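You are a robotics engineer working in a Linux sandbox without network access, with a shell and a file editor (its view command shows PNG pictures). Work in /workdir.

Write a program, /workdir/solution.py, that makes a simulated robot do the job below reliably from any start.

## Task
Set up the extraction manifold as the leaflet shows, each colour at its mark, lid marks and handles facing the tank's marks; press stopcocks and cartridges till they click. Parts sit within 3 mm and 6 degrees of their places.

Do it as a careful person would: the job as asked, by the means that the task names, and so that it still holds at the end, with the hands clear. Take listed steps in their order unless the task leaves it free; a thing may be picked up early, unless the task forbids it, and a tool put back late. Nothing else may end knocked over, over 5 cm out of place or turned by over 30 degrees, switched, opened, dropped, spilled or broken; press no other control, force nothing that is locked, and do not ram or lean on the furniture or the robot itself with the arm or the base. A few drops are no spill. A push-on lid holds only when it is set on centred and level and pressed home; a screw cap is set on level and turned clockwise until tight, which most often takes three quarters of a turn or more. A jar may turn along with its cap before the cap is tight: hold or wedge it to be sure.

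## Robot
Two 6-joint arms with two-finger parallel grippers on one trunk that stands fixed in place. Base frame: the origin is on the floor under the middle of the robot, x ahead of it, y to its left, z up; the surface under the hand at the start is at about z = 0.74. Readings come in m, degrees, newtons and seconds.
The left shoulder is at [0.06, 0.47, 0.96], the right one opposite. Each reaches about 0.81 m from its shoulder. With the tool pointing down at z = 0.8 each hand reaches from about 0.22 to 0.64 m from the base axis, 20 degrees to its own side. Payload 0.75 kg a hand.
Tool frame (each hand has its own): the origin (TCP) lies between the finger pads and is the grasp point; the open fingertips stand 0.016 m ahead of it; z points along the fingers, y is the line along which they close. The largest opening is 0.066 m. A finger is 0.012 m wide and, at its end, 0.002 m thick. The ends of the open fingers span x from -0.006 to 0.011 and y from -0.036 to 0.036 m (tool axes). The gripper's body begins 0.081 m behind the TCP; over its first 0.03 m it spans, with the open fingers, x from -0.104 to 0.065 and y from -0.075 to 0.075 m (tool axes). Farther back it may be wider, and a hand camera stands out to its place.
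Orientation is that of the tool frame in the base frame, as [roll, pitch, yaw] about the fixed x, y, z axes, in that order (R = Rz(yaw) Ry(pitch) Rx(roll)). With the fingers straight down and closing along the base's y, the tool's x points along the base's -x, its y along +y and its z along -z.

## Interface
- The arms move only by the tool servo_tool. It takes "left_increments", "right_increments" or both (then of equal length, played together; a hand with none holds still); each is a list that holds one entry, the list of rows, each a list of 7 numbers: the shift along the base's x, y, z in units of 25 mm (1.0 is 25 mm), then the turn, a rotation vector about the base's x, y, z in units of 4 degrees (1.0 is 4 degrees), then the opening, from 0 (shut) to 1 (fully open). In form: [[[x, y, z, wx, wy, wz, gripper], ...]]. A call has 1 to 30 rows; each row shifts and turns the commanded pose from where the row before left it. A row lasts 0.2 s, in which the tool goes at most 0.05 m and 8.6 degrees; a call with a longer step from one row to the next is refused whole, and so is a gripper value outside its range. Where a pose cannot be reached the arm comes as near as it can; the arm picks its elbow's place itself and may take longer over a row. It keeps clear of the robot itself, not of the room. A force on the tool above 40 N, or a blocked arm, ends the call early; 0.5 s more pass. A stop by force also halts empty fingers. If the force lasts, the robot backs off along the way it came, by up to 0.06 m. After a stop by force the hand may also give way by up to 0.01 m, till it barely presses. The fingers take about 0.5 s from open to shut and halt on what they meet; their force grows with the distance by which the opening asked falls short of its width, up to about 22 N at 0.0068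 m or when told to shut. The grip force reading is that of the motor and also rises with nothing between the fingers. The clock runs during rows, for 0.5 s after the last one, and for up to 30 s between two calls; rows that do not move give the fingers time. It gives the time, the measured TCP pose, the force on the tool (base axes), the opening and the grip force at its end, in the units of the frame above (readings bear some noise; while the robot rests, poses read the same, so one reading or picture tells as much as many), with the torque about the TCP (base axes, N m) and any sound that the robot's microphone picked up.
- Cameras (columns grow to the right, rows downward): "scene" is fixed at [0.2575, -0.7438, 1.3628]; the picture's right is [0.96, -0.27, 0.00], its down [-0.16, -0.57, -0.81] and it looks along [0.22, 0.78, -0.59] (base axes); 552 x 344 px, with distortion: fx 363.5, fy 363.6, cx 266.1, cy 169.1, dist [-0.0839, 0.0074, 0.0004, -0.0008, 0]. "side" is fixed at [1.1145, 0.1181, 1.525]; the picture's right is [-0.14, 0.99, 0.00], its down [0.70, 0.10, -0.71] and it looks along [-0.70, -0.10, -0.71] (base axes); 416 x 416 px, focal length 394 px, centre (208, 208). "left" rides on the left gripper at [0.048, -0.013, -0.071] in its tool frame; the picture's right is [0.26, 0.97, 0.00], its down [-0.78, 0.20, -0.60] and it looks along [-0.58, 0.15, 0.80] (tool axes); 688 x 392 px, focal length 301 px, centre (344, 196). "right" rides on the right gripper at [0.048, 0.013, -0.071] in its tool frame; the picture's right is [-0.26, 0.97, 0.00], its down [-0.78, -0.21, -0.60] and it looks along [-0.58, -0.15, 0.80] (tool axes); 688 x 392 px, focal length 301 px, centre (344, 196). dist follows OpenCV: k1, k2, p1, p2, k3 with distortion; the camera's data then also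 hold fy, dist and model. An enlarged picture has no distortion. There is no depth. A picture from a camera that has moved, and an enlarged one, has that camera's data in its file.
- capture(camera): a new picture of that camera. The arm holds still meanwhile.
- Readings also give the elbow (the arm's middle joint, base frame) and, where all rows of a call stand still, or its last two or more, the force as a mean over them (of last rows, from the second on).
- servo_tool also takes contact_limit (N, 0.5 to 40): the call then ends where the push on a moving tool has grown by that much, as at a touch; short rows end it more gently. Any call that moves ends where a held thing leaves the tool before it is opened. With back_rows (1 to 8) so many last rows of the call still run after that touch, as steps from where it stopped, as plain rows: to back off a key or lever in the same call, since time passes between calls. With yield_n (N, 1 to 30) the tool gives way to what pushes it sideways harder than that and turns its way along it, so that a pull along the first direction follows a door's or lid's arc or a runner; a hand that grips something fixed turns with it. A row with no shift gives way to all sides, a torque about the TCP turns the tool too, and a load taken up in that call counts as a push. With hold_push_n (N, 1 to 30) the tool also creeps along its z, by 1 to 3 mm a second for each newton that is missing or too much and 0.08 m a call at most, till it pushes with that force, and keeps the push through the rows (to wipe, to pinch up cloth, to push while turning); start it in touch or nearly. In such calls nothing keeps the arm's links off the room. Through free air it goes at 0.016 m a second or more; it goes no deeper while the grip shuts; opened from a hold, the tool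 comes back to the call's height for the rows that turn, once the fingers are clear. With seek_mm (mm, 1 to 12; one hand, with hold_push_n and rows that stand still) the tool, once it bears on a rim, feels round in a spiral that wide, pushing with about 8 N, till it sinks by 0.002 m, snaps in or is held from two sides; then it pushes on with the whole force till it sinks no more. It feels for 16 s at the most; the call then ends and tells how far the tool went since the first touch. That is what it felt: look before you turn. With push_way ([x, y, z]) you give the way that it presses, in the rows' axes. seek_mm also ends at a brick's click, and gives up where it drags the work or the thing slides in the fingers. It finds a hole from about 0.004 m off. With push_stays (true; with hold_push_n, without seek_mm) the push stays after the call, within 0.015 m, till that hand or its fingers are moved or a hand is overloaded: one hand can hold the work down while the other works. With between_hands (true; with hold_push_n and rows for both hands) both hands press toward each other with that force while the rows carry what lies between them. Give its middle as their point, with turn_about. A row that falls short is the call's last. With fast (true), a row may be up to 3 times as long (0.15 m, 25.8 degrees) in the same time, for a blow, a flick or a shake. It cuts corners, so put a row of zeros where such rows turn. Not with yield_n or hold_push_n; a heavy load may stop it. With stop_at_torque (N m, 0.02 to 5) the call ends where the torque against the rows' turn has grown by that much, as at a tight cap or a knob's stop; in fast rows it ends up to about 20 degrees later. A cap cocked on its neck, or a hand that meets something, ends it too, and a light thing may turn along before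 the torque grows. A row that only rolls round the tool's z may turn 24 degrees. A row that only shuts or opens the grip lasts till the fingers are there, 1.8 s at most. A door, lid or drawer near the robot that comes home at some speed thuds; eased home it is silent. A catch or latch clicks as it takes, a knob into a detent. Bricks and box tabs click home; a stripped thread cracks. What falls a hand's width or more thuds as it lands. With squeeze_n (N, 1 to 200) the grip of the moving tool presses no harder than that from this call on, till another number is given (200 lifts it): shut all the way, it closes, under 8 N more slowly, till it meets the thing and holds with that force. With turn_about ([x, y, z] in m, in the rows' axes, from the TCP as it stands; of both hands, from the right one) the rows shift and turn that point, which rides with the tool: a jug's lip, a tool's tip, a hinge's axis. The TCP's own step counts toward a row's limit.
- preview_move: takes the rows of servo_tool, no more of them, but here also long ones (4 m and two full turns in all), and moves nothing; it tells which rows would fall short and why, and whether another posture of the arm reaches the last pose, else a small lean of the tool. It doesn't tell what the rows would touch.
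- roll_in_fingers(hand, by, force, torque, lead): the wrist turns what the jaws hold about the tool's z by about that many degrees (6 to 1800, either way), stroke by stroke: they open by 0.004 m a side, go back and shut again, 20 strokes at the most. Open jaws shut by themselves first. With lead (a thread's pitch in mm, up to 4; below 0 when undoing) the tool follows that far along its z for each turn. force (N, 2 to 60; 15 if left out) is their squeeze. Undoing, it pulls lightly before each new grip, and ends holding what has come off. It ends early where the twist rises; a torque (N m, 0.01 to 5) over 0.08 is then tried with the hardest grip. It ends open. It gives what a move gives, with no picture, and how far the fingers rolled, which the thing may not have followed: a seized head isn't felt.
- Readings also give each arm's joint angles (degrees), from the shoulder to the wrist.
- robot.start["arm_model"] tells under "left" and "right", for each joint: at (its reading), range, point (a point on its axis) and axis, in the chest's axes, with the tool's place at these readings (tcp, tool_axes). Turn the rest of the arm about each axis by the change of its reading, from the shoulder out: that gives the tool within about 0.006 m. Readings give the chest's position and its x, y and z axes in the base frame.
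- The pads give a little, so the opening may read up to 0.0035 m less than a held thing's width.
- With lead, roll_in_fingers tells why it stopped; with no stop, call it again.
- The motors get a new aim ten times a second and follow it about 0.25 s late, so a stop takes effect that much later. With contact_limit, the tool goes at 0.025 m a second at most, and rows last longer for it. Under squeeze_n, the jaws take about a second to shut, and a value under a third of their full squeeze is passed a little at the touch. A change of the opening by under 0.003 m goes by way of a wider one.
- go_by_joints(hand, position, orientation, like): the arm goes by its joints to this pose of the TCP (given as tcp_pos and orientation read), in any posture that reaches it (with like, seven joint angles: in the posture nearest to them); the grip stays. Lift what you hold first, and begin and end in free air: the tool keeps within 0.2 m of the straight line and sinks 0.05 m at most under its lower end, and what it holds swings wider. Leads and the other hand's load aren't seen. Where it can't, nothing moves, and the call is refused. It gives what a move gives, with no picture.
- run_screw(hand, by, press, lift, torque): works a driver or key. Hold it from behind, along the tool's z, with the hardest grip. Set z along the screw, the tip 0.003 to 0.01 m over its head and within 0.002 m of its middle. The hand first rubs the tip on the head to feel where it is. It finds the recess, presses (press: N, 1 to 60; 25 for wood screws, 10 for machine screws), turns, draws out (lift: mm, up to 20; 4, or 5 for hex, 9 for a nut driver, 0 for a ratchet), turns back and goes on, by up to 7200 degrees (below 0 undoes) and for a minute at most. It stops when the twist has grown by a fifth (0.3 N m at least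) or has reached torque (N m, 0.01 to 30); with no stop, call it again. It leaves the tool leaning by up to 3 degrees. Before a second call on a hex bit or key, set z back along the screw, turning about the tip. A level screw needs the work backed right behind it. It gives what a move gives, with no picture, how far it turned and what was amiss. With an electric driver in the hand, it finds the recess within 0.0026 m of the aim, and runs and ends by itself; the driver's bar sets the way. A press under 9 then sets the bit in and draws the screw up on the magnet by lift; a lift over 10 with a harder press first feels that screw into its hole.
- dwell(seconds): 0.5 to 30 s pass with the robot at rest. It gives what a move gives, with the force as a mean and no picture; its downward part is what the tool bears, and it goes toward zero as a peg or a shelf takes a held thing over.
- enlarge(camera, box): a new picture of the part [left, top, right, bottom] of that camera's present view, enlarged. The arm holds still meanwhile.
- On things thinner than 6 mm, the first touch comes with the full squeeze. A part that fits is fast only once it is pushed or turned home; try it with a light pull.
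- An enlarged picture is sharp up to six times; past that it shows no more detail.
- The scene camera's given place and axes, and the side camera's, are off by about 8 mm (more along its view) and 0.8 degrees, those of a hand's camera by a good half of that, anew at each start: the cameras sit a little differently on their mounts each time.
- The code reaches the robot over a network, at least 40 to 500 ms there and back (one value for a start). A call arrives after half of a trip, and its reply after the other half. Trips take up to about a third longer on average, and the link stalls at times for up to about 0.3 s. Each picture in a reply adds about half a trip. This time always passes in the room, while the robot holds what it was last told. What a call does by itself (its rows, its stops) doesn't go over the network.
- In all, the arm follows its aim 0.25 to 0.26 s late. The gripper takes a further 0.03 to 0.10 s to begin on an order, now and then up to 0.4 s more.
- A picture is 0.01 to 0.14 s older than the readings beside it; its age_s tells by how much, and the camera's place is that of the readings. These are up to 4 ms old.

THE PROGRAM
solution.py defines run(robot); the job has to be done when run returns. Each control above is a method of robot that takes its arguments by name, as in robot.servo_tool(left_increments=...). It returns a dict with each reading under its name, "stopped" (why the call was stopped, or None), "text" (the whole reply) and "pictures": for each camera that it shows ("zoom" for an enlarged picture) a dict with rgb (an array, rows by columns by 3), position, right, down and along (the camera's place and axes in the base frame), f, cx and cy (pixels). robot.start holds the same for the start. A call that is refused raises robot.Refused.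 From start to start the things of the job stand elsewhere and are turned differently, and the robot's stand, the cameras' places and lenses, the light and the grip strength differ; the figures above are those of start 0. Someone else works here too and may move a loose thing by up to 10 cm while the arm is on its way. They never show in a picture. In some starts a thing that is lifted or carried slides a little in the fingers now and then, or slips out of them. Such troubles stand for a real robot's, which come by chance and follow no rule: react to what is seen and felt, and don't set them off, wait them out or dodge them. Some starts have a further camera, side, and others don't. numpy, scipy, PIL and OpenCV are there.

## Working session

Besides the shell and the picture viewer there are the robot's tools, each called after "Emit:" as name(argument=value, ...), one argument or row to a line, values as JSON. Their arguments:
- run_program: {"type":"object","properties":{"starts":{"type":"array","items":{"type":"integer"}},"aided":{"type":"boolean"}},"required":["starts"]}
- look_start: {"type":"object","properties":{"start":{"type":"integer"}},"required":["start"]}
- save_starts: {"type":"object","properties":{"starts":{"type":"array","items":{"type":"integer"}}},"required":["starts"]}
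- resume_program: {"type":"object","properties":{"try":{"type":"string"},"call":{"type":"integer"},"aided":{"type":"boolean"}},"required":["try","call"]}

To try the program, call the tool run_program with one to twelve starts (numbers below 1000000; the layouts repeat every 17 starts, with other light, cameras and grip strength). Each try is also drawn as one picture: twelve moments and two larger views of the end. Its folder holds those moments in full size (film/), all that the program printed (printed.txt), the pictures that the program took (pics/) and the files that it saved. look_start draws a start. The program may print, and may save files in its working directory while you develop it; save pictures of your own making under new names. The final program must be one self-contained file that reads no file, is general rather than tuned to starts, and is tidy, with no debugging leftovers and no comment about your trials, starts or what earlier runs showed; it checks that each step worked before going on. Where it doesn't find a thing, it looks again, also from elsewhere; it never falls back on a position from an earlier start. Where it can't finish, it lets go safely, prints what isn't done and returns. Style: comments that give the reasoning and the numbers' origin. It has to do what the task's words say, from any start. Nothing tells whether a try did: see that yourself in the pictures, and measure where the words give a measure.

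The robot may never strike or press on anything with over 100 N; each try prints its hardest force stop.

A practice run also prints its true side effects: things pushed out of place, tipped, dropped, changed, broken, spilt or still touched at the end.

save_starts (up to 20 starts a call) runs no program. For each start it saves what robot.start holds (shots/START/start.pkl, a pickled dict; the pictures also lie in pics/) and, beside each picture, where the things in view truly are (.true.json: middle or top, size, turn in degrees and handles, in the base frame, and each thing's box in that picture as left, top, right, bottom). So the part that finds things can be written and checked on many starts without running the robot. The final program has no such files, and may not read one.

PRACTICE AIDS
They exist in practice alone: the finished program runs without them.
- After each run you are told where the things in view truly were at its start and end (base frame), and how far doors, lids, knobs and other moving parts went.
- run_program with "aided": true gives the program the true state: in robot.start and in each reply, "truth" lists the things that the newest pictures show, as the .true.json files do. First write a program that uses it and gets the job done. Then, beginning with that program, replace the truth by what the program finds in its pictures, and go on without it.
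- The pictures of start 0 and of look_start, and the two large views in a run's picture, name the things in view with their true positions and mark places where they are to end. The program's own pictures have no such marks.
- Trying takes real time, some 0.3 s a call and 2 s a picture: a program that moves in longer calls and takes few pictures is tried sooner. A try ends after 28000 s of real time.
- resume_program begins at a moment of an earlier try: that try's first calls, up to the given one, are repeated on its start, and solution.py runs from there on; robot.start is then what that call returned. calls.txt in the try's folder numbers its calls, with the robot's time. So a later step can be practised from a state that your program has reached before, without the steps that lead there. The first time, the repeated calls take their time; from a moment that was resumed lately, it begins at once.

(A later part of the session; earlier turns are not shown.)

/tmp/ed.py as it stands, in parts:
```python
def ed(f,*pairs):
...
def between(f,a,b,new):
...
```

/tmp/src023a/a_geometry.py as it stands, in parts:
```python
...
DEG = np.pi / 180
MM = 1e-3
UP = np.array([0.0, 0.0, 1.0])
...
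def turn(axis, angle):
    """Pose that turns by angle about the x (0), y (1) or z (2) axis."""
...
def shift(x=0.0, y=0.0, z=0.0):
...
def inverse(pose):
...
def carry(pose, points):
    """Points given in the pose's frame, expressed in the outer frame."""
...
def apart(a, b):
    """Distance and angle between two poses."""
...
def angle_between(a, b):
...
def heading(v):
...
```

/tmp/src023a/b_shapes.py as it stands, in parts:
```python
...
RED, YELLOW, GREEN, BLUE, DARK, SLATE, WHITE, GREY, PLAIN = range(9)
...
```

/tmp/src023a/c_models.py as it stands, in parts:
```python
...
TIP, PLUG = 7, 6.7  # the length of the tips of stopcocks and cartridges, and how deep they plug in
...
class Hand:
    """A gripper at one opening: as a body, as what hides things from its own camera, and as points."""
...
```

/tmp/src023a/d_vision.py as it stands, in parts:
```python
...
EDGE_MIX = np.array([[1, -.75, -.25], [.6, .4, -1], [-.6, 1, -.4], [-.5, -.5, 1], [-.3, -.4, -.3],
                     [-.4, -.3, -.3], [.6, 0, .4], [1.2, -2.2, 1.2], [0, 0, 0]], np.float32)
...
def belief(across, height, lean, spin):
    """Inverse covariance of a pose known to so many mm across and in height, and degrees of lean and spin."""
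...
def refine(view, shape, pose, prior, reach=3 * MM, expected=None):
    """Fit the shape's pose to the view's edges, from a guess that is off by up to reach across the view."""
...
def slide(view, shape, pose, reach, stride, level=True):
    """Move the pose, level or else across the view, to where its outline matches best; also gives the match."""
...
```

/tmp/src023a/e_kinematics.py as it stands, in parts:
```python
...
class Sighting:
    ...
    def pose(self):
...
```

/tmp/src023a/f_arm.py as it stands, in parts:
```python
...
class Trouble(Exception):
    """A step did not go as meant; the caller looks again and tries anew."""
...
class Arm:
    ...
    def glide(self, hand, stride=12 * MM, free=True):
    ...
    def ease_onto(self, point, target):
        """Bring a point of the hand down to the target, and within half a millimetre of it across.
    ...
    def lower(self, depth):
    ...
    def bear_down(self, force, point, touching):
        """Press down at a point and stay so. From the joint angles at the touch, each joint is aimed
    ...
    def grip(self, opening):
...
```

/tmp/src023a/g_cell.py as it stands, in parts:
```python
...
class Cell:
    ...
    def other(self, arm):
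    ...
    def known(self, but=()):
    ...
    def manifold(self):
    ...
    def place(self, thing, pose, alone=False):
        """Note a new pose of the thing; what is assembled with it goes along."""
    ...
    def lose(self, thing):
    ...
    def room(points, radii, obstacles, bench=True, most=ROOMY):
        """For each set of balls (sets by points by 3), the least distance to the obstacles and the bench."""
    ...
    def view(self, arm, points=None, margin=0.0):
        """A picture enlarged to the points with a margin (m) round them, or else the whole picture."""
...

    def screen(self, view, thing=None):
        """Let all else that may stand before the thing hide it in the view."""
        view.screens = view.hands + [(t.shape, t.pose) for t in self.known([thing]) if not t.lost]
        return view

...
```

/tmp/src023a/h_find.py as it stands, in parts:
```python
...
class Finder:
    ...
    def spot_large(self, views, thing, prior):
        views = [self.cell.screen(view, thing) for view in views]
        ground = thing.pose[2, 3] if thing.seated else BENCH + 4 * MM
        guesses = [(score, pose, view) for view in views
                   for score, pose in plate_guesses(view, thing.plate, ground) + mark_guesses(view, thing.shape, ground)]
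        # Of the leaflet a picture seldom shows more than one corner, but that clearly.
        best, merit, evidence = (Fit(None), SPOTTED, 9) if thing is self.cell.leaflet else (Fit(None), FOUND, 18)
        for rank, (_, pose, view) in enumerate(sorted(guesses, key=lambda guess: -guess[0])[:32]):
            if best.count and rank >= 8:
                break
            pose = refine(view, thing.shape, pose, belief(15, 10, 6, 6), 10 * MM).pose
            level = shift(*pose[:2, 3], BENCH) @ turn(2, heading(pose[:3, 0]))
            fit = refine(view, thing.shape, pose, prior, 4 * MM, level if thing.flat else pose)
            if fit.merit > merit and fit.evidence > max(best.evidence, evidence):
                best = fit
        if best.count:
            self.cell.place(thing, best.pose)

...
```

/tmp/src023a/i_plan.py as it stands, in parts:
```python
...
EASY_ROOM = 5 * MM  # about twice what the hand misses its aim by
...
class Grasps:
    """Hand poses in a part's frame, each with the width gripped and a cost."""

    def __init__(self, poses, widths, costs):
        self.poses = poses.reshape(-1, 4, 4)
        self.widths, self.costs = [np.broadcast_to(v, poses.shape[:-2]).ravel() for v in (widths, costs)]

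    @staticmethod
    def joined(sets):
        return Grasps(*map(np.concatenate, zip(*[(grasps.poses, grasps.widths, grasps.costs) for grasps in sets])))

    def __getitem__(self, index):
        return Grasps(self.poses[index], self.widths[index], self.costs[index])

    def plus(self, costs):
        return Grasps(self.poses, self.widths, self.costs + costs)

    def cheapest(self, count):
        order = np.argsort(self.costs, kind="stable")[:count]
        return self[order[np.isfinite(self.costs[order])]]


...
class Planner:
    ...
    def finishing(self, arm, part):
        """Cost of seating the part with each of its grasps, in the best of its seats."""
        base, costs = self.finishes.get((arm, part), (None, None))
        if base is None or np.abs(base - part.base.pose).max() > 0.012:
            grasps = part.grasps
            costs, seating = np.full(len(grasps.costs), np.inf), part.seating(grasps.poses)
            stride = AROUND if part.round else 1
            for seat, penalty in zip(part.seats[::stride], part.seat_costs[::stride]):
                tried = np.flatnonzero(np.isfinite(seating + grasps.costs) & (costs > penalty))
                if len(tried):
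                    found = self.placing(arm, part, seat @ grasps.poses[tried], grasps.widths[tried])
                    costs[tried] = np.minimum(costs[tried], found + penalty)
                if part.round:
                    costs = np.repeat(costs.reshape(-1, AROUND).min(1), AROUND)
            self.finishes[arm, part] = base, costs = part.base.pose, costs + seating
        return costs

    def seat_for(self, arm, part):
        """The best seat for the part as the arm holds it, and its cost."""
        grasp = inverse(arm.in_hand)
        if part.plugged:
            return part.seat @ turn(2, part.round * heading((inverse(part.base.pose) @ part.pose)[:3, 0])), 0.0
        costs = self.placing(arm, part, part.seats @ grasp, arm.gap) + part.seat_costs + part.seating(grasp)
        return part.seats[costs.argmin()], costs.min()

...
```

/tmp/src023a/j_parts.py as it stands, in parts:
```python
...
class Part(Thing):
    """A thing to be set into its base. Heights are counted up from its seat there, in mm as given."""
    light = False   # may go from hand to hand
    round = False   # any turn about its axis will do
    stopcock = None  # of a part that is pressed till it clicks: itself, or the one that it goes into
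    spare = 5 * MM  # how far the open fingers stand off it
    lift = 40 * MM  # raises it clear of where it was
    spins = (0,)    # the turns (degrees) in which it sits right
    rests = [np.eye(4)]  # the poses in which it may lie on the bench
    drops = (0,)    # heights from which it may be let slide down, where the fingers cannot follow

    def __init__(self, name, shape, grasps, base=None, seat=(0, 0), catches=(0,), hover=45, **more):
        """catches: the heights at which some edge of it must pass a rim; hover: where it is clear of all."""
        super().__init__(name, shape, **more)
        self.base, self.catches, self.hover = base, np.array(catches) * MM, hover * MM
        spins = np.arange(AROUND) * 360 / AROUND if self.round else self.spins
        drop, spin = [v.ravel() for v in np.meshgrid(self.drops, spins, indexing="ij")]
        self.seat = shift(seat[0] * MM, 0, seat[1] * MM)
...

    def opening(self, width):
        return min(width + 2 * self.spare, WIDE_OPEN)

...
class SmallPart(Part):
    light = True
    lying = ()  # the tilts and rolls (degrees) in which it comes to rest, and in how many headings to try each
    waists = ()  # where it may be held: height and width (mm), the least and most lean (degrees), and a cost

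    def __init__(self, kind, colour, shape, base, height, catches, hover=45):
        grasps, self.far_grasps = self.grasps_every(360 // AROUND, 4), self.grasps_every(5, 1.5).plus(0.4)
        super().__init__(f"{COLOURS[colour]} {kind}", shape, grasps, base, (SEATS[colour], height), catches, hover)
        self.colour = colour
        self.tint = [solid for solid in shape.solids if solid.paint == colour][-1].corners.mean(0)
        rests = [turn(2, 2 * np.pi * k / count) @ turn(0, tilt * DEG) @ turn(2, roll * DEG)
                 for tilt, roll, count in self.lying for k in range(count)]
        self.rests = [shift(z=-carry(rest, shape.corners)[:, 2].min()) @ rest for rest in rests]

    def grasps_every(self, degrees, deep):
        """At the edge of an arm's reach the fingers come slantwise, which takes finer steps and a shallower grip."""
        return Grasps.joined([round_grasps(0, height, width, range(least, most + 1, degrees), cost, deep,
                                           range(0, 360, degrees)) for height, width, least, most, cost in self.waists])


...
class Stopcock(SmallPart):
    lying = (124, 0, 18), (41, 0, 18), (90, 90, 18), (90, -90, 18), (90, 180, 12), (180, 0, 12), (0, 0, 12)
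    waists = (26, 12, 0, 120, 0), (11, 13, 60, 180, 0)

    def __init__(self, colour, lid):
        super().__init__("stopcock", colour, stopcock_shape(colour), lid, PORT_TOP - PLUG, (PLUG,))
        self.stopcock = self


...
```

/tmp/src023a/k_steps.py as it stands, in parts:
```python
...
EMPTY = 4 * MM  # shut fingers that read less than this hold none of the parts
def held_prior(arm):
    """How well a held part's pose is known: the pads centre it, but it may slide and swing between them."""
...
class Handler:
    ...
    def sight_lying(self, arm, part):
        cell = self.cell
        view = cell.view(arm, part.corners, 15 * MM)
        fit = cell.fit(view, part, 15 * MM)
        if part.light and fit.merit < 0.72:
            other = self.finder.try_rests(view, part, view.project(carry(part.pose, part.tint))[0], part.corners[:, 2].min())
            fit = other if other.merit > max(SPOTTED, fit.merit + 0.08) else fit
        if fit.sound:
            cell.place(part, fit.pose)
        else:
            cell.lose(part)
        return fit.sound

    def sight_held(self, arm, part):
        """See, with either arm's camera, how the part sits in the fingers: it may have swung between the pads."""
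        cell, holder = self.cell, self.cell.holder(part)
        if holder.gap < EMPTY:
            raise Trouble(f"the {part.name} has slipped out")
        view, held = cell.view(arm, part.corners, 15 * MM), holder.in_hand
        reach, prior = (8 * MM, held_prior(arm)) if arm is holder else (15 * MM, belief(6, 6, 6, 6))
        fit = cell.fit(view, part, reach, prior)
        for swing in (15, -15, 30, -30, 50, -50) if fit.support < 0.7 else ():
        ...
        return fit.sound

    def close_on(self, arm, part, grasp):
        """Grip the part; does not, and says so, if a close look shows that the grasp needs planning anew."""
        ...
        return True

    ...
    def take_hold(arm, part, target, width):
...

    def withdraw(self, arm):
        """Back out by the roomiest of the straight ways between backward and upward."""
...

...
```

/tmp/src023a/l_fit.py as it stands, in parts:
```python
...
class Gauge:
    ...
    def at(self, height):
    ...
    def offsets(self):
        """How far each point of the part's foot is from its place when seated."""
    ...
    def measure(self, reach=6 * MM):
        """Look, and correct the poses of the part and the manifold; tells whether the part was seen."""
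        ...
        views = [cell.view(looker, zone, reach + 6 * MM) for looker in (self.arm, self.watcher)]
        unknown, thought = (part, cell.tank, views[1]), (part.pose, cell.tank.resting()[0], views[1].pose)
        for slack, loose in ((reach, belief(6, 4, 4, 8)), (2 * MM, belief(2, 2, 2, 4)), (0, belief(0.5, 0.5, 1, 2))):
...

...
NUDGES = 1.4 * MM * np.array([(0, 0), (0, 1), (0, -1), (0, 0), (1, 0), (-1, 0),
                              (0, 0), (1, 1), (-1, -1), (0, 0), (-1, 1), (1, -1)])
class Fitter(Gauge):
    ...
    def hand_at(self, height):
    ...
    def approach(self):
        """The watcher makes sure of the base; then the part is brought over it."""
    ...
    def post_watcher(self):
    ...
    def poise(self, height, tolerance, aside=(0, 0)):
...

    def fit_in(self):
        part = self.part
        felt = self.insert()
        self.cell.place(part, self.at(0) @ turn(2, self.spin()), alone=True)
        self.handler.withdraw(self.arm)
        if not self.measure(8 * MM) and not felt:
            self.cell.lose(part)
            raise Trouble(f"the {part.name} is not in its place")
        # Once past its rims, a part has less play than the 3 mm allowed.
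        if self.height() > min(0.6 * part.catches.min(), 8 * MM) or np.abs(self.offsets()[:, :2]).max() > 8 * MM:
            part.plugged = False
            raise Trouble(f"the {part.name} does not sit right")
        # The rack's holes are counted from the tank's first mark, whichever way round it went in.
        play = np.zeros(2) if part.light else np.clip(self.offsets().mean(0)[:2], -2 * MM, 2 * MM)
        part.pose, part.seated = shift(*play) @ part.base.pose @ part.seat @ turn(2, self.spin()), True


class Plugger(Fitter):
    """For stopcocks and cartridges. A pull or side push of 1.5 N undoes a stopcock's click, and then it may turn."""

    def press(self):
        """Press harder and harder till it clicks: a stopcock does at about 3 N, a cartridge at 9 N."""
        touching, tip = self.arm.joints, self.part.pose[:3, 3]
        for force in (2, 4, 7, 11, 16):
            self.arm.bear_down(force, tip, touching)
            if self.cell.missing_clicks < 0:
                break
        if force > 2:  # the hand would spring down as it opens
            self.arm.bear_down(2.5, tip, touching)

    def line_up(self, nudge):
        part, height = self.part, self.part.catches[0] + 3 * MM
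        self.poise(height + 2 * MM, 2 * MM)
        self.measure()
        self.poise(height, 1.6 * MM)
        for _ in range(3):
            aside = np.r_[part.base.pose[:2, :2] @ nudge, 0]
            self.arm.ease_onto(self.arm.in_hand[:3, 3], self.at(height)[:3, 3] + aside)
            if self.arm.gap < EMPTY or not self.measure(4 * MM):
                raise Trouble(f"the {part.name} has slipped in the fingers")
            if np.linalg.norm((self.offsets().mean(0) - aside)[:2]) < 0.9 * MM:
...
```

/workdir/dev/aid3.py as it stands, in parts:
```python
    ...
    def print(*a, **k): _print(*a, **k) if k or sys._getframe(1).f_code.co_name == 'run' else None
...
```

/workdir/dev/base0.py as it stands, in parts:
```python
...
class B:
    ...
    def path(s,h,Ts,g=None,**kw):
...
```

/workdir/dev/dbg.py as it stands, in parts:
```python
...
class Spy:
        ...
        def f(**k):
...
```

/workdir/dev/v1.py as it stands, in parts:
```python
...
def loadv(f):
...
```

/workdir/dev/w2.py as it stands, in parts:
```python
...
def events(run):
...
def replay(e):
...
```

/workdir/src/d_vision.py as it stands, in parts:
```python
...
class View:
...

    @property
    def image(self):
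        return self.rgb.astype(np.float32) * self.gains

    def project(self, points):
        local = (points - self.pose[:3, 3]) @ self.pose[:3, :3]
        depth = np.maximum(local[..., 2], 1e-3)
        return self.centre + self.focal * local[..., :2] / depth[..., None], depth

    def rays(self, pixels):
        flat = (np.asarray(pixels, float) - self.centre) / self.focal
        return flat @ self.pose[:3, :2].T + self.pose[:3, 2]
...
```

```bash
cd /workdir/dev; cat > /tmp/e1.py <<'EOF'
from ed import *
between('l_fit.py','    def fit_in(self):',None,'''    def fit_in(self):
        part = self.part
        felt = self.insert()
        self.cell.place(part, part.home, alone=True)
        self.handler.withdraw(self.arm)
        if not self.measure(8 * MM) and not felt:
            self.cell.lose(part)
            raise Trouble(f"the {part.name} is not in its place")
        self.check()
        play = np.zeros(2) if part.light else np.clip(self.offsets().mean(0)[:2], -2 * MM, 2 * MM)
        # The rack's holes are counted from the tank's first mark, whichever way round it went in.
        part.pose, part.seated = shift(*play) @ part.base.pose @ part.seat @ turn(2, self.spin()), True

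    def check(self):
        """Once past its rims, a part has less play than the 3 mm allowed."""
        if self.height() > min(0.6 * self.part.catches.min(), 8 * MM) or np.abs(self.offsets()[:, :2]).max() > 8 * MM:
            raise Trouble(f"the {self.part.name} does not sit right")


class Plugger(Fitter):
    """For stopcocks and cartridges. A pull or side push of 1.5 N undoes a stopcock's click, and then it may turn."""

    def __init__(self, handler, planner, arm):
        super().__init__(handler, planner, arm)
        self.missing = self.cell.missing_clicks  # clicks that other parts lack are not this one's concern

    @property
    def clicked(self):
        return self.cell.missing_clicks <= self.missing

    def press(self):
        """Press harder and harder till it clicks: a stopcock does by 7 N, a cartridge by 11 N."""
        cell, arm, part = self.cell, self.arm, self.part
        touching, tip = arm.joints, part.pose[:3, 3]
        for force in (2, 4, 7, 11, 16):
            arm.bear_down(force, tip, touching)
            if cell.missing_clicks < 0 and (part is part.stopcock or force >= 11):
                break
        if part.plugged:  # then it has clicked by now, though a sound between two calls goes unheard
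            arm.clicks += cell.missing_clicks - min(cell.missing_clicks, self.missing)
        arm.clicks += min(cell.missing_clicks + 1, 0)
        if force > 2:  # the hand would spring down as it opens
            arm.bear_down(2.5, tip, arm.joints)

    def line_up(self, nudge):
        part, height = self.part, self.part.catches[0] + 5 * MM
        self.poise(height + 2 * MM, 2 * MM)
        self.measure()
        self.poise(height, 1.6 * MM)
        for _ in range(3):
            aside = np.r_[part.base.pose[:2, :2] @ nudge, 0]
            self.arm.ease_onto(self.arm.in_hand[:3, 3], self.at(height)[:3, 3] + aside)
            if self.arm.gap < EMPTY or not self.measure(4 * MM):
                raise Trouble(f"the {part.name} has slipped in the fingers")
            if np.linalg.norm((self.offsets().mean(0) - aside)[:2]) < 0.9 * MM:
                break

    def sight_stopcock(self):
        """See how the stopcock's handle stands and, after a pop, whether the stopcock is still in its socket."""
        stopcock = self.part.stopcock
        gauge = Gauge(self.cell, self.arm, stopcock, stopcock.seat)
        seen = gauge.measure()
        if self.cell.missing_clicks > 0 and not self.part.plugged and not (seen and gauge.height() < PLUG * MM):
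            stopcock.plugged, stopcock.seated, stopcock.lost = False, False, not seen
            raise Trouble(f"the {stopcock.name} has come out")
        stopcock.pose = stopcock.home

    def plug(self):
        cell, part = self.cell, self.part
        for nudge in NUDGES[:7]:
            self.line_up(nudge)
            if cell.missing_clicks > 0 and part.stopcock.seated:
                self.sight_stopcock()
            self.missing = cell.missing_clicks - 1
            self.arm.lower(self.height() + 1 * MM)
            self.press()
            if (self.measure() or self.clicked) and self.height() < (4.5 if self.clicked else 2.5) * MM:
                part.plugged, self.missing = True, min(self.missing, cell.missing_clicks)
                return
            self.guides = self.guides[:1]  # the stopcock might come up with the cartridge
        raise Trouble(f"the {part.name} does not go in")

    def insert(self):
        arm, part = self.arm, self.part
        if part.plugged:
            self.post_watcher()
            self.press()
        else:
            self.approach()
            self.plug()
        for corrections in range(6):
            grasp, width = inverse(part.base.pose) @ self.hand_at(0), arm.gap
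            self.handler.let_go(arm)
            self.sight_stopcock()
            # A cartridge spins freely in its stopcock, so only the stopcock itself can be turned right. Of the
            # 6 degrees allowed, some are kept for the error of the measurement and for what the cartridge does.
            askew = part.spin * (part is part.stopcock)
            if self.clicked and abs(askew) < (2.5 + 0.2 * corrections) * DEG or corrections == 5:
                return True
            self.handler.take_hold(arm, part, part.base.pose @ grasp, width)
            arm.glide(self.at(-1 * MM) @ turn(2, -askew) @ inverse(self.at(0)) @ arm.hand, free=False)
            self.press()

    def check(self):
        if not self.clicked:
            self.part.plugged = self.height() < PLUG * MM
            raise Trouble(f"the {self.part.name} has popped")


''')
ed('j_parts.py','''    def opening(self, width):''','''    @property
    def spin(self):
        """How far it is turned from the tank's marks."""
        return heading((inverse(self.base.pose) @ self.pose)[:3, 0])

    @property
    def home(self):
        """Its pose when seated, turned as it is now."""
        return self.base.pose @ self.seat @ turn(2, self.spin)

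    def opening(self, width):''')
ed('i_plan.py','turn(2, part.round * heading((inverse(part.base.pose) @ part.pose)[:3, 0])), 0.0','turn(2, part.round * part.spin), 0.0',
'''        base, costs = self.finishes.get((arm, part), (None, None))
''','''        key = arm, part, len(self.cell.manifold())
        base, costs = self.finishes.get(key, (None, None))
''','self.finishes[arm, part] =','self.finishes[key] =')
between('k_steps.py','''    @staticmethod
    def let_go''','    def withdraw','''    def let_go(self, arm):
        """Open wider than for taking where there is room, as the soft arm sways when it sets off."""
        part, arm.load = arm.load, None
        if part.plugged:
            part.pose = part.home
        obstacles = self.cell.obstacles([part], self.cell.other(arm))
        for extra in (13, 9, 5, 1):
            opening = part.opening(arm.gap + extra * MM)
            if Cell.room(carry(arm.hand, Hand.at(opening).points), Hand.at(opening).radii, obstacles) > EASY_ROOM:
                break
        arm.grip(opening)

''')
EOF
python3 /tmp/e1.py; cd ..; ./lg.sh 022_start10 90 330 | cut -c1-170 | grep -v "settle" | head -90
```

```text
c90 vantage 120
c93 MEASURE True off [-2. -0.7 111.3] ang [-2.5 -1.4 -1.4] truly [-2.3 -2. 107.4] tilt 5
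c96 MEASURE True off [0.4 1.2 101.3] ang [-0.6 -1.8 -0. ] truly [-0.2 0.4 95.4] tilt 8
c103 MEASURE True off [-1.2 -0.1 87.9] ang [0.7 0.4 0.1] truly [1.6 -0.3 81.4] tilt 9
c103 ENTERED 94.0 off [-1.2 -0.1 87.9] ang [0.7 0.4 0.1]
c106 MEASURE True off [3.7 -10.4 86.3] ang [-5.2 -2.2 0.5] truly [4.8 -0.5 66.4] tilt 14
c110 MEASURE True off [2.7 -3.4 80.6] ang [-5.2 -2.8 0.1] truly [-5.6 0.4 53.4] tilt 23
c111 TEXT [] stopped in row 4 (left hand): the held thing left the tool; the commanded pose is now the measured one
c111 TROUBLE the left arm was stopped: stopped in row 4 (left hand): the held thing left the tool; the commanded pose is now the measured one
c112 grip right 66.0 66.0 [1.3 -1.3 -1.1]
c113 grip left 0.0 0.0 [-0.1 0.3 -0.1]
c113 LOSE rack get_clear
c114 grip left 10.0 9.9 [0.7 -0.9 -0.3]
c129 FOUND rack err [-5.4 14.5 -27.2] tilt 3.6/25
c129 PLAN rack 0.6R(-94,z78 l10)
c130 LOSE rack scan
c132 FOUND rack err [-5.6 14.5 -26.4] tilt 3.2/25
c132 PLAN rack 0.6R(-94,z78 l10)
c133 LOSE rack scan
c135 FOUND rack err [-5.7 15.2 -26. ] tilt 2.7/25
c135 PLAN rack 0.6R(-94,z78 l10)
c136 LOSE rack scan
c138 FOUND rack err [-5. 13.1 -24.8] tilt 3.0/25
c138 PLAN rack 0.6R(-94,z78 l10)
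c141 LOSE rack sight_lying
c141 TROUBLE the rack is not where it was thought to be
c142 grip left 66.0 66.0 [-0.5 0.8 0.7]
c143 grip right 17.0 17.0 [-0.1 -0.3 0.3]
c154 FOUND rack err [2.4 25.9 -31.2] tilt 11.1/25
c154 PLAN rack 0.5R(-94,z78 l10)
c155 LOSE rack scan
c156 FOUND rack err [98.3 301.8 -51.6] tilt 2.0/25
c156 PLAN rack 0.5L(94,z78 l10^)
c164 grip left 0.0 0.0 [-0.2 -0. 0.1]
c164 TROUBLE the fingers missed the rack
c165 grip left 10.0 9.9 [-0.3 0.1 0.2]
c167 grip right 66.0 66.0 [0.3 -0.1 0.7]
c167 PLAN rack 0.5L(94,z78 l10^)
c173 grip left 0.0 0.0 [0.2 -0.1 0.1]
c173 TROUBLE the fingers missed the rack
c174 grip left 10.0 9.9 [0.1 -0. 0.1]
c176 grip right 66.0 66.0 [1.1 -0. 0.6]
c176 PLAN rack 0.5L(94,z78 l10^)
c179 LOSE rack sight_lying
c179 TROUBLE the rack is not where it was thought to be
c180 grip left 17.0 17.0 [0.3 0.3 0.4]
c181 grip right 66.0 66.0 [1.2 -0.1 0.4]
c183 FOUND rack err [1.2 31.1 -35.3] tilt 11.3/25
c183 PLAN rack 0.5R(-94,z78 l10)
c187 LOSE rack sight_lying
c187 TROUBLE the rack is not where it was thought to be
c188 grip left 17.0 17.0 [0.3 0.1 0.7]
c189 grip right 17.4 17.4 [0.4 -0.1 0.1]
c189 TROUBLE None
c190 grip left 17.0 17.0 [0.1 -0.1 0.1]
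c191 grip right 17.4 17.4 [-0.3 0. 0.3]
c191 RESULT rack False truly [4.8 -0.5 43.4] tilt 25 cpu 26
c191 INSTALL rack
c202 FOUND rack err [2.4 27.9 -33.1] tilt 10.9/25
c202 PLAN rack 0.5R(-94,z78 l10)
c205 LOSE rack sight_lying
c205 TROUBLE the rack is not where it was thought to be
c206 grip left 66.0 66.0 [-0.3 -0.1 0.7]
c207 grip right 17.0 17.0 [0.2 -0.3 0.4]
c222 FOUND rack err [-5.1 14.2 -26.8] tilt 3.1/25
c222 PLAN rack 0.6R(-94,z78 l10)
c225 LOSE rack sight_lying
c225 TROUBLE the rack is not where it was thought to be
c226 grip left 66.0 66.0 [-0. 0.8 0.5]
c227 grip right 17.4 17.4 [0.2 -0.9 -0.4]
c232 FOUND rack err [371.1 157.7 -57.5] tilt 9.9/25
c232 PLAN rack 2.1L(93,z79 l30)
c235 LOSE rack sight_lying
c235 TROUBLE the rack is not where it was thought to be
c236 grip left 17.0 17.0 [-0.4 0.7 0.2]
c237 grip right 17.4 17.4 [0.1 -0.6 -0.6]
c251 FOUND rack err [-6.2 16.7 -28.2] tilt 2.8/25
c251 PLAN rack 0.6R(-94,z78 l10)
c252 LOSE rack scan
c254 FOUND rack err [-6.1 16.2 -27.8] tilt 2.7/25
c254 PLAN rack 0.5R(-94,z78 l10)
c255 LOSE rack scan
c257 FOUND rack err [-6.2 16.6 -28.4] tilt 2.9/25
c257 PLAN rack 0.6R(-94,z78 l10)
c258 LOSE rack scan
c260 FOUND rack err [-5.8 15.8 -27.4] tilt 2.7/25
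c260 PLAN rack 0.6R(94,z78 l10)
c263 LOSE rack sight_lying
c263 TROUBLE the rack is not where it was thought to be
c264 grip left 66.0 66.0 [-0.1 1. 0.8]
```

```bash
cd /workdir/dev; cat > /tmp/e2.py <<'EOF'
from ed import *
between('g_cell.py','    def screen(self',None,'''    def screen(self, view, thing=None, pose=None):
        """Let all else that may stand before the thing hide it in the view; with a pose, as if it stood there."""
        mates = self.manifold() if pose is not None and thing in self.manifold() else []
        view.screens = view.hands + [(t.shape, pose @ inverse(thing.pose) @ t.pose if t in mates else t.pose)
                                     for t in self.known([thing]) if t in mates or not t.lost]
        return view

    def fit(self, view, thing, reach, prior=None, pose=None):
        """Fit the thing in the view, within reach of the pose or else of where it is thought to be."""
        self.screen(view, thing)
        prior, pose = thing.prior if prior is None else prior, thing.pose if pose is None else pose
        if not reach:
            return refine(view, thing.shape, pose, prior, 0.8 * MM)
        guess = slide(view, thing.shape, pose, reach, max(1 * MM, reach / 20), level=False)[0]
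        guesses = [guess] + [pose] * bool(apart(guess, pose)[0] > 2 * MM)
        fit = max((refine(view, thing.shape, guess, prior, 3 * MM, pose) for guess in guesses), key=lambda f: f.merit)
        return refine(view, thing.shape, fit.pose, prior, 1.5 * MM, pose)

    def reconsider(self, views, part, reach, prior):
        """A fit only finds small changes. Take the part to have turned about its axis, or to have swung
        or drooped in the fingers, where that explains the views clearly better."""
        def fits_at(pose):
            return [self.fit(view, part, reach, prior, pose) for view in views]

        holder, fits = self.holder(part), fits_at(part.pose)
        poses = [part.pose @ turn(2, spin * DEG) for spin in part.doubtful_spins]
        if holder and min(fit.support for fit in fits) < 0.75:
            poses += [holder.hand @ turn(1, swing * DEG) @ holder.in_hand for swing in (15, -15, 30, -30, 50, -50)]
            pads = shift(*inverse(holder.in_hand)[:3, 3])
            poses += [part.pose @ pads @ turn(1, droop * DEG) @ inverse(pads) for droop in part.droops]
        best = 3 + sum(max(fit.evidence, 0) for fit in fits)
        for pose in poses:
            evidence = sum(fit.evidence for fit in fits_at(pose) if fit.sound)
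            if evidence > best:
                best = evidence
                self.place(part, pose, alone=True)


''')
ed('j_parts.py','''    drops = (0,)    # heights''','''    droops = (4, -4, 8, -8, 15, -15)  # how far (degrees) it may have tipped lengthwise since it was last seen
    doubtful_spins = ()  # by how much it may be turned otherwise than it was seen to be
    drops = (0,)    # heights''','''    light = True
''','''    light, droops = True, ()
''','''    waists = (26, 12''','''    doubtful_spins = range(30, 360, 30)  # its handle may have been hidden
    waists = (26, 12''')
between('k_steps.py','        view, held = cell.view(arm, part.corners','    def close_on','''        view = cell.view(arm, part.corners, 15 * MM)
        reach, prior = (8 * MM, held_prior(arm)) if arm is holder else (15 * MM, belief(6, 6, 6, 6))
        cell.reconsider([view], part, reach, prior)
        fit = cell.fit(view, part, reach, prior)
        if fit.sound:
            cell.place(part, fit.pose)
        return fit.sound

''')
ed('k_steps.py','how the part sits in the fingers: it may have swung between the pads.','how the part sits in the fingers.',
'''        fit = cell.fit(view, part, 15 * MM)
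''','''        cell.reconsider([view], part, 15 * MM, part.prior)
        fit = cell.fit(view, part, 15 * MM)
''')
ed('l_fit.py','''        unknown, thought =''','''        if not part.plugged and (reach > 8 * MM or not part.light):
            cell.reconsider(views, part, reach, belief(6, 6, 6, 6))
        unknown, thought =''')
ed('h_find.py','''            pose = refine(view, thing.shape, pose, belief(15, 10, 6, 6), 10 * MM).pose
''','''            pose = refine(self.cell.screen(view, thing, pose), thing.shape, pose, belief(15, 10, 6, 6), 10 * MM).pose
''')
EOF
python3 /tmp/e2.py; cat v1.py | head -20; cat > w3.py <<'EOF'
from w2 import *
E=[e for e in events(sys.argv[1]) if e['held'] and any(k in e['part'] for k in sys.argv[2].split(',')) and (e['first'] or 'stop' not in e['part'])]
for e in E:
    t=time.process_time(); ok,err,F,V=replay(e); D=loadv(f"{e['d']}/v{e['v']:03d}.pkl")[0]; T=D['truth'][e['part']]
    print(e['d'].split('start')[1],e['v'],e['part'],ok,err.round(1),'tilt',round(angle_between(F.part.pose[:3,2],UP)/DEG),T.get('tilt'),'yaw',round((heading(F.part.pose[:3,0])/DEG-T['yaw']+90)%180-90),f'{time.process_time()-t:.1f}s',flush=True)
EOF
export OPENBLAS_NUM_THREADS=1; python3 w3.py 022 rack | paste - - | head -40
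```

```text
import sys; sys.path.insert(0,'/workdir/dev')
import util0, base0, json, glob, pickle, time, os
for f in sorted(glob.glob('/workdir/src/*.py')): exec(compile(open(f).read(),f,'exec'))
np.set_printoptions(precision=2,suppress=True,linewidth=170)
U=np.array([MM]*3+[DEG]*3)
def campose(p):
    T=np.eye(4); u,_,V=np.linalg.svd(np.c_[p['right'],p['down'],p['along']]); T[:3,:3]=u@V; T[:3,3]=p['position']; return T
CN={v:k for k,v in COLOURS.items()}
def shape_of(n):
    w=n.split()
    if 'tank' in n: return tank_shape()
    if 'leaflet' in n: return leaflet_shape()
    if 'rack' in n: return rack_shape()
    if 'lid' in n: return lid_shape()
    if 'tube board' in n: return tube_board_shape()
    if 'board' in n: return cartridge_board_shape()
    return dict(tube=tube_shape,stopcock=stopcock_shape,cartridge=cartridge_shape)[w[-1]](CN[w[0]])
_S={}
def true_pose(t):
    n=t['name']
1 12 rack True [-1.3 -0.6 -1. ] tilt 1 1 yaw -1 0.7s	1 14 rack True [-1.1 -0.1 -1.1] tilt 0 0 yaw -1 0.6s
1 16 rack True [-0.8 -0.2 -1.2] tilt 0 0 yaw -1 0.5s	1 18 rack True [-1.4 -0.2 -1. ] tilt 1 0 yaw -1 0.5s
1 20 rack True [-0.5 -0.1 -1.4] tilt 0 0 yaw -1 0.4s	1 22 rack True [-1.5 -0.4 -1.3] tilt 0 0 yaw -1 0.6s
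1 24 rack True [-1.2  0.1 -1. ] tilt 0 0 yaw -1 0.6s	1 26 rack True [-1.2 -0.3 -0.9] tilt 0 0 yaw -1 0.6s
10 18 rack True [-0.9 -0.2 -3.1] tilt 4 5 yaw 0 2.6s	10 20 rack True [-1.8  0.2 -3.3] tilt 10 8 yaw 0 2.5s
10 22 rack True [-1.8 -0.2 -3.2] tilt 11 9 yaw 1 2.6s	10 24 rack True [-2.2 -0.1 -4. ] tilt 17 14 yaw 0 2.7s
10 26 rack True [-1.1  0.3 -2.4] tilt 22 23 yaw 0 2.6s	11 20 rack True [-1.9  0.6 -2.7] tilt 0 0 yaw 1 0.6s
11 22 rack True [-2.   1.  -2.9] tilt 0 0 yaw 0 0.6s	11 24 rack True [-1.2  1.2 -2.6] tilt 0 0 yaw 0 0.6s
11 26 rack True [-0.9  0.9 -2.3] tilt 1 0 yaw 0 0.6s	11 28 rack True [-2.   1.1 -3.3] tilt 2 1 yaw 0 0.7s
11 30 rack True [-1.8  1.4 -3. ] tilt 0 1 yaw 0 0.8s	11 32 rack True [-1.2  0.4 -2.4] tilt 0 0 yaw 0 0.6s
11 34 rack True [-1.3  1.2 -2.4] tilt 0 0 yaw 1 0.6s	11 36 rack True [-1.3  0.4 -2. ] tilt 0 0 yaw 0 0.6s
12 17 rack True [-1.2 -0.1 -0.9] tilt 0 1 yaw 0 0.6s	12 22 rack None [ 2.1 -0.4 -0.6] tilt 1 1 yaw 0 0.8s
12 24 rack None [-1.7  0.1 -1. ] tilt 0 1 yaw 0 0.6s	12 26 rack True [-0.5  1.  -1.5] tilt 0 1 yaw 0 0.6s
12 31 rack True [ 3.2 -0.4 -0.9] tilt 1 2 yaw 0 0.7s	12 33 rack True [ 3.3 -0.1 -1. ] tilt 2 2 yaw 0 0.6s
12 41 rack True [-1.3 -0.3 -1.4] tilt 1 1 yaw 0 0.8s	12 43 rack True [-1.2 -0.1 -1.5] tilt 0 0 yaw 0 0.7s
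12 45 rack True [-1.4 -0.2 -0.7] tilt 1 0 yaw 0 0.6s	12 47 rack True [-2.3  0.1 -1.1] tilt 0 1 yaw 0 0.6s
12 49 rack True [-1.7 -0.5 -1.8] tilt 0 1 yaw 0 0.6s	14 14 rack True [ 1.4 -2.1  4.4] tilt 2 2 yaw 0 0.7s
14 16 rack True [-1.6  1.1 -3.5] tilt 2 1 yaw 0 1.8s	14 18 rack True [ 1.2 -0.9  3.2] tilt 4 4 yaw 0 0.5s
14 20 rack True [ 1.  -1.1  3.2] tilt 3 3 yaw 0 0.6s	14 22 rack True [0.2 0.2 0.9] tilt 4 5 yaw 0 0.6s
14 24 rack True [-0.2  0.3 -0.6] tilt 2 3 yaw 1 0.6s	14 26 rack True [-1.   0.5 -1.7] tilt 1 1 yaw 0 0.6s
14 28 rack True [-0.6  0.3 -1. ] tilt 0 1 yaw 0 0.5s	14 30 rack True [-1.2 -0.  -1.5] tilt 1 1 yaw 0 0.6s
15 13 rack True [-0.6 -1.5 -2.4] tilt 1 1 yaw 0 0.8s	15 15 rack True [-0.2 -0.5 -2.5] tilt 0 0 yaw 1 0.9s
15 17 rack True [-0.2 -0.9 -3.1] tilt 0 0 yaw 0 0.8s	15 19 rack True [-0.1 -0.4 -2.9] tilt 0 0 yaw 1 0.8s
15 21 rack True [-0.8 -0.6 -3.3] tilt 0 0 yaw 0 0.8s	2 13 rack True [ 0.6 -0.3 -0.9] tilt 0 0 yaw -1 0.8s
2 15 rack True [ 0.1 -0.3 -1.5] tilt 0 0 yaw 0 0.8s	2 17 rack True [-0.1 -0.5 -1.7] tilt 0 0 yaw 0 0.7s
2 19 rack True [ 0.2 -0.  -1.7] tilt 0 0 yaw 0 2.6s	2 21 rack True [ 0.5 -0.2 -0.9] tilt 1 0 yaw 0 0.6s
3 12 rack True [ 0.8  2.4 -5. ] tilt 3 1 yaw -1 2.3s	3 14 rack True [-1.1  0.8 -1.3] tilt 0 0 yaw -1 0.4s
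3 16 rack True [-1.5  0.6 -1.3] tilt 1 1 yaw -1 0.5s	3 18 rack True [-2.3  0.4 -1.4] tilt 0 0 yaw -1 0.4s
3 20 rack True [-1.9  0.2 -1. ] tilt 0 0 yaw -1 0.4s	3 22 rack True [-1.6  0.4 -0.4] tilt 0 0 yaw -1 0.6s
3 24 rack True [-1.9  0.4 -0.9] tilt 0 0 yaw -1 0.6s	5 12 rack True [-0.1  0.5 -1.4] tilt 1 1 yaw -1 0.7s
5 14 rack True [-0.4  1.1 -2.3] tilt 1 0 yaw -1 2.0s	5 16 rack True [-0.3  0.2 -2.3] tilt 0 0 yaw 0 0.6s
5 18 rack True [-0.1  0.6 -1.7] tilt 1 1 yaw 0 0.6s	5 20 rack True [-0.6  0.5 -1.2] tilt 2 1 yaw -1 0.6s
5 22 rack True [-0.2  0.4 -1.3] tilt 1 1 yaw 0 0.6s	5 24 rack True [-0.4  0.3 -1.6] tilt 1 0 yaw 1 0.6s
5 26 rack True [-0.  -0.2 -1.3] tilt 1 1 yaw 0 0.6s	5 28 rack True [-0.5  0.5 -1.5] tilt 2 0 yaw 0 0.5s
8 14 rack True [-1.1 -1.  -0.6] tilt 1 1 yaw 0 0.7s	8 16 rack True [-0.6 -1.2 -0.8] tilt 0 0 yaw 0 0.7s
8 18 rack True [-0.9 -0.5 -0.7] tilt 0 0 yaw 0 0.5s	8 20 rack True [-0.8 -0.8 -1.1] tilt 1 0 yaw 0 0.6s
8 22 rack True [-0.3 -0.6 -0.3] tilt 0 0 yaw 0 0.5s	8 24 rack True [-0.6 -1.1 -0.6] tilt 0 0 yaw 0 0.5s
```

```bash
cd /workdir/dev; export OPENBLAS_NUM_THREADS=1; rm -f /tmp/a.png; python3 w2.py 022 12:17 12:22 12:31 14:14; python3 w3.py 022 stopcock | awk '{print $1,$2,$3,$5,$(NF-1),$NF}' | paste - - - - ; python3 w3.py 022 lid | awk '{print $1,$2,$4,$(NF-4),$(NF-3),$NF}' | paste - - - - -
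```

```text
1 76 red True -1 2.3s	1 90 yellow True 0 1.8s	1 108 green True -2 2.2s	1 124 blue True -1 1.4s
11 98 red True 0 3.7s	11 112 yellow True 0 3.0s	11 129 green True 0 2.1s	11 143 blue True 0 1.7s
12 109 red True 0 1.6s	12 121 yellow True 0 1.9s	12 147 green True 0 1.6s	12 165 blue True 0 1.3s
2 79 red True 0 1.5s	2 93 yellow True -3 1.6s	2 107 green True 0 1.6s	3 78 red True 0 1.3s
3 94 yellow True -1 1.3s	3 112 green True 0 2.2s	3 133 blue True 2 2.6s	5 86 red True -2 2.4s
5 104 yellow True 0 2.9s	5 118 green True 0 2.0s	5 134 blue True 1 2.2s	5 193 green True -1 4.0s
8 80 red True 0 1.5s	8 95 yellow True 0 1.6s	8 113 green True -1 1.6s	8 127 blue True -2 1.6s
1 64 True 0 1 0.9s	1 66 True 0 0 0.8s	1 68 True 0 0 0.8s	11 86 True 0 0 0.7s	11 88 True 0 0 0.6s
11 90 True 0 1 0.6s	12 87 True 0 0 0.7s	12 89 True 0 0 0.6s	12 91 True 1 1 0.7s	12 93 True 4 4 0.5s
12 95 True 2 2 0.5s	12 97 True 1 1 0.6s	12 99 True 1 1 0.8s	2 67 True 1 1 0.6s	2 69 True 0 0 0.6s
2 71 True 0 0 0.6s	3 66 True 1 1 0.6s	3 68 True 1 1 0.5s	3 70 True 0 0 0.5s	5 66 True 1 1 0.7s
5 68 True 1 1 0.6s	5 70 True 2 2 0.6s	5 72 True 2 3 0.6s	5 74 True 1 2 0.5s	5 76 True 1 1 0.5s
5 78 True 0 0 0.5s	8 68 True 0 0 0.6s	8 70 True 0 0 0.5s	8 72 True 0 0 0.5s	
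```

View /tmp/a.png

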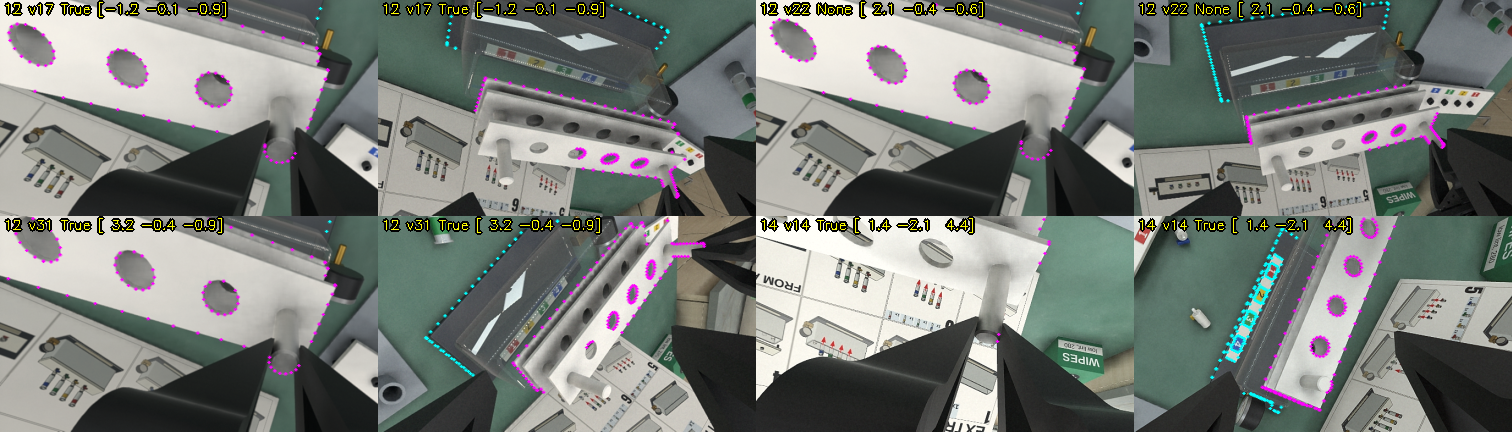

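```bash
cd /workdir/dev; export OPENBLAS_NUM_THREADS=1; cat > /tmp/w4.py <<'EOF'
import sys; sys.path.insert(0,'/workdir/dev')
from w2 import *
E=[e for e in events('022') if e['part']=='rack' and e['n']<8]
Cell.reconsider=lambda *a:None
S=[]
for e in E:
    ok,err,F,V=replay(e); c=F.cell; r=[]
    for mix in ([-.3,-.4,-.3],[0,-1,0],[.5,-1.5,0],[1,-2,0]):
        EDGE_MIX[DARK]=mix; f=c.fit(V[1],c.tank,6*MM); r.append(f.support)
    EDGE_MIX[DARK]=[-.3,-.4,-.3]; S.append([int(e['d'].split('start')[1]),f.count]+r)
S=np.array(S)
for s in np.unique(S[:,0]): print(S[S[:,0]==s].mean(0),S[S[:,0]==s].min(0)[1:])
EOF
python3 /tmp/w4.py
```

```text
[  1.   180.86   0.87   0.88   0.88   0.89] [180.     0.85   0.87   0.87   0.87]
[  2.   190.67   0.81   0.84   0.85   0.85] [183.     0.76   0.79   0.81   0.81]
[  3.   152.14   0.9    0.94   0.95   0.96] [152.     0.88   0.91   0.93   0.94]
[  5.   176.57   0.77   0.8    0.8    0.81] [172.     0.72   0.75   0.76   0.78]
[  8.   137.71   0.78   0.8    0.79   0.79] [137.     0.77   0.79   0.78   0.78]
[ 10.   192.8    0.76   0.77   0.78   0.78] [192.     0.75   0.76   0.76   0.77]
[ 11.   195.     0.8    0.82   0.83   0.83] [195.     0.79   0.81   0.82   0.82]
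[12.   54.71  0.65  0.7   0.76  0.85] [22.    0.52  0.59  0.65  0.78]
[ 14.   186.43   0.83   0.84   0.84   0.84] [185.     0.82   0.82   0.83   0.83]
[ 15.   165.17   0.8    0.82   0.83   0.84] [157.     0.78   0.8    0.81   0.81]
```

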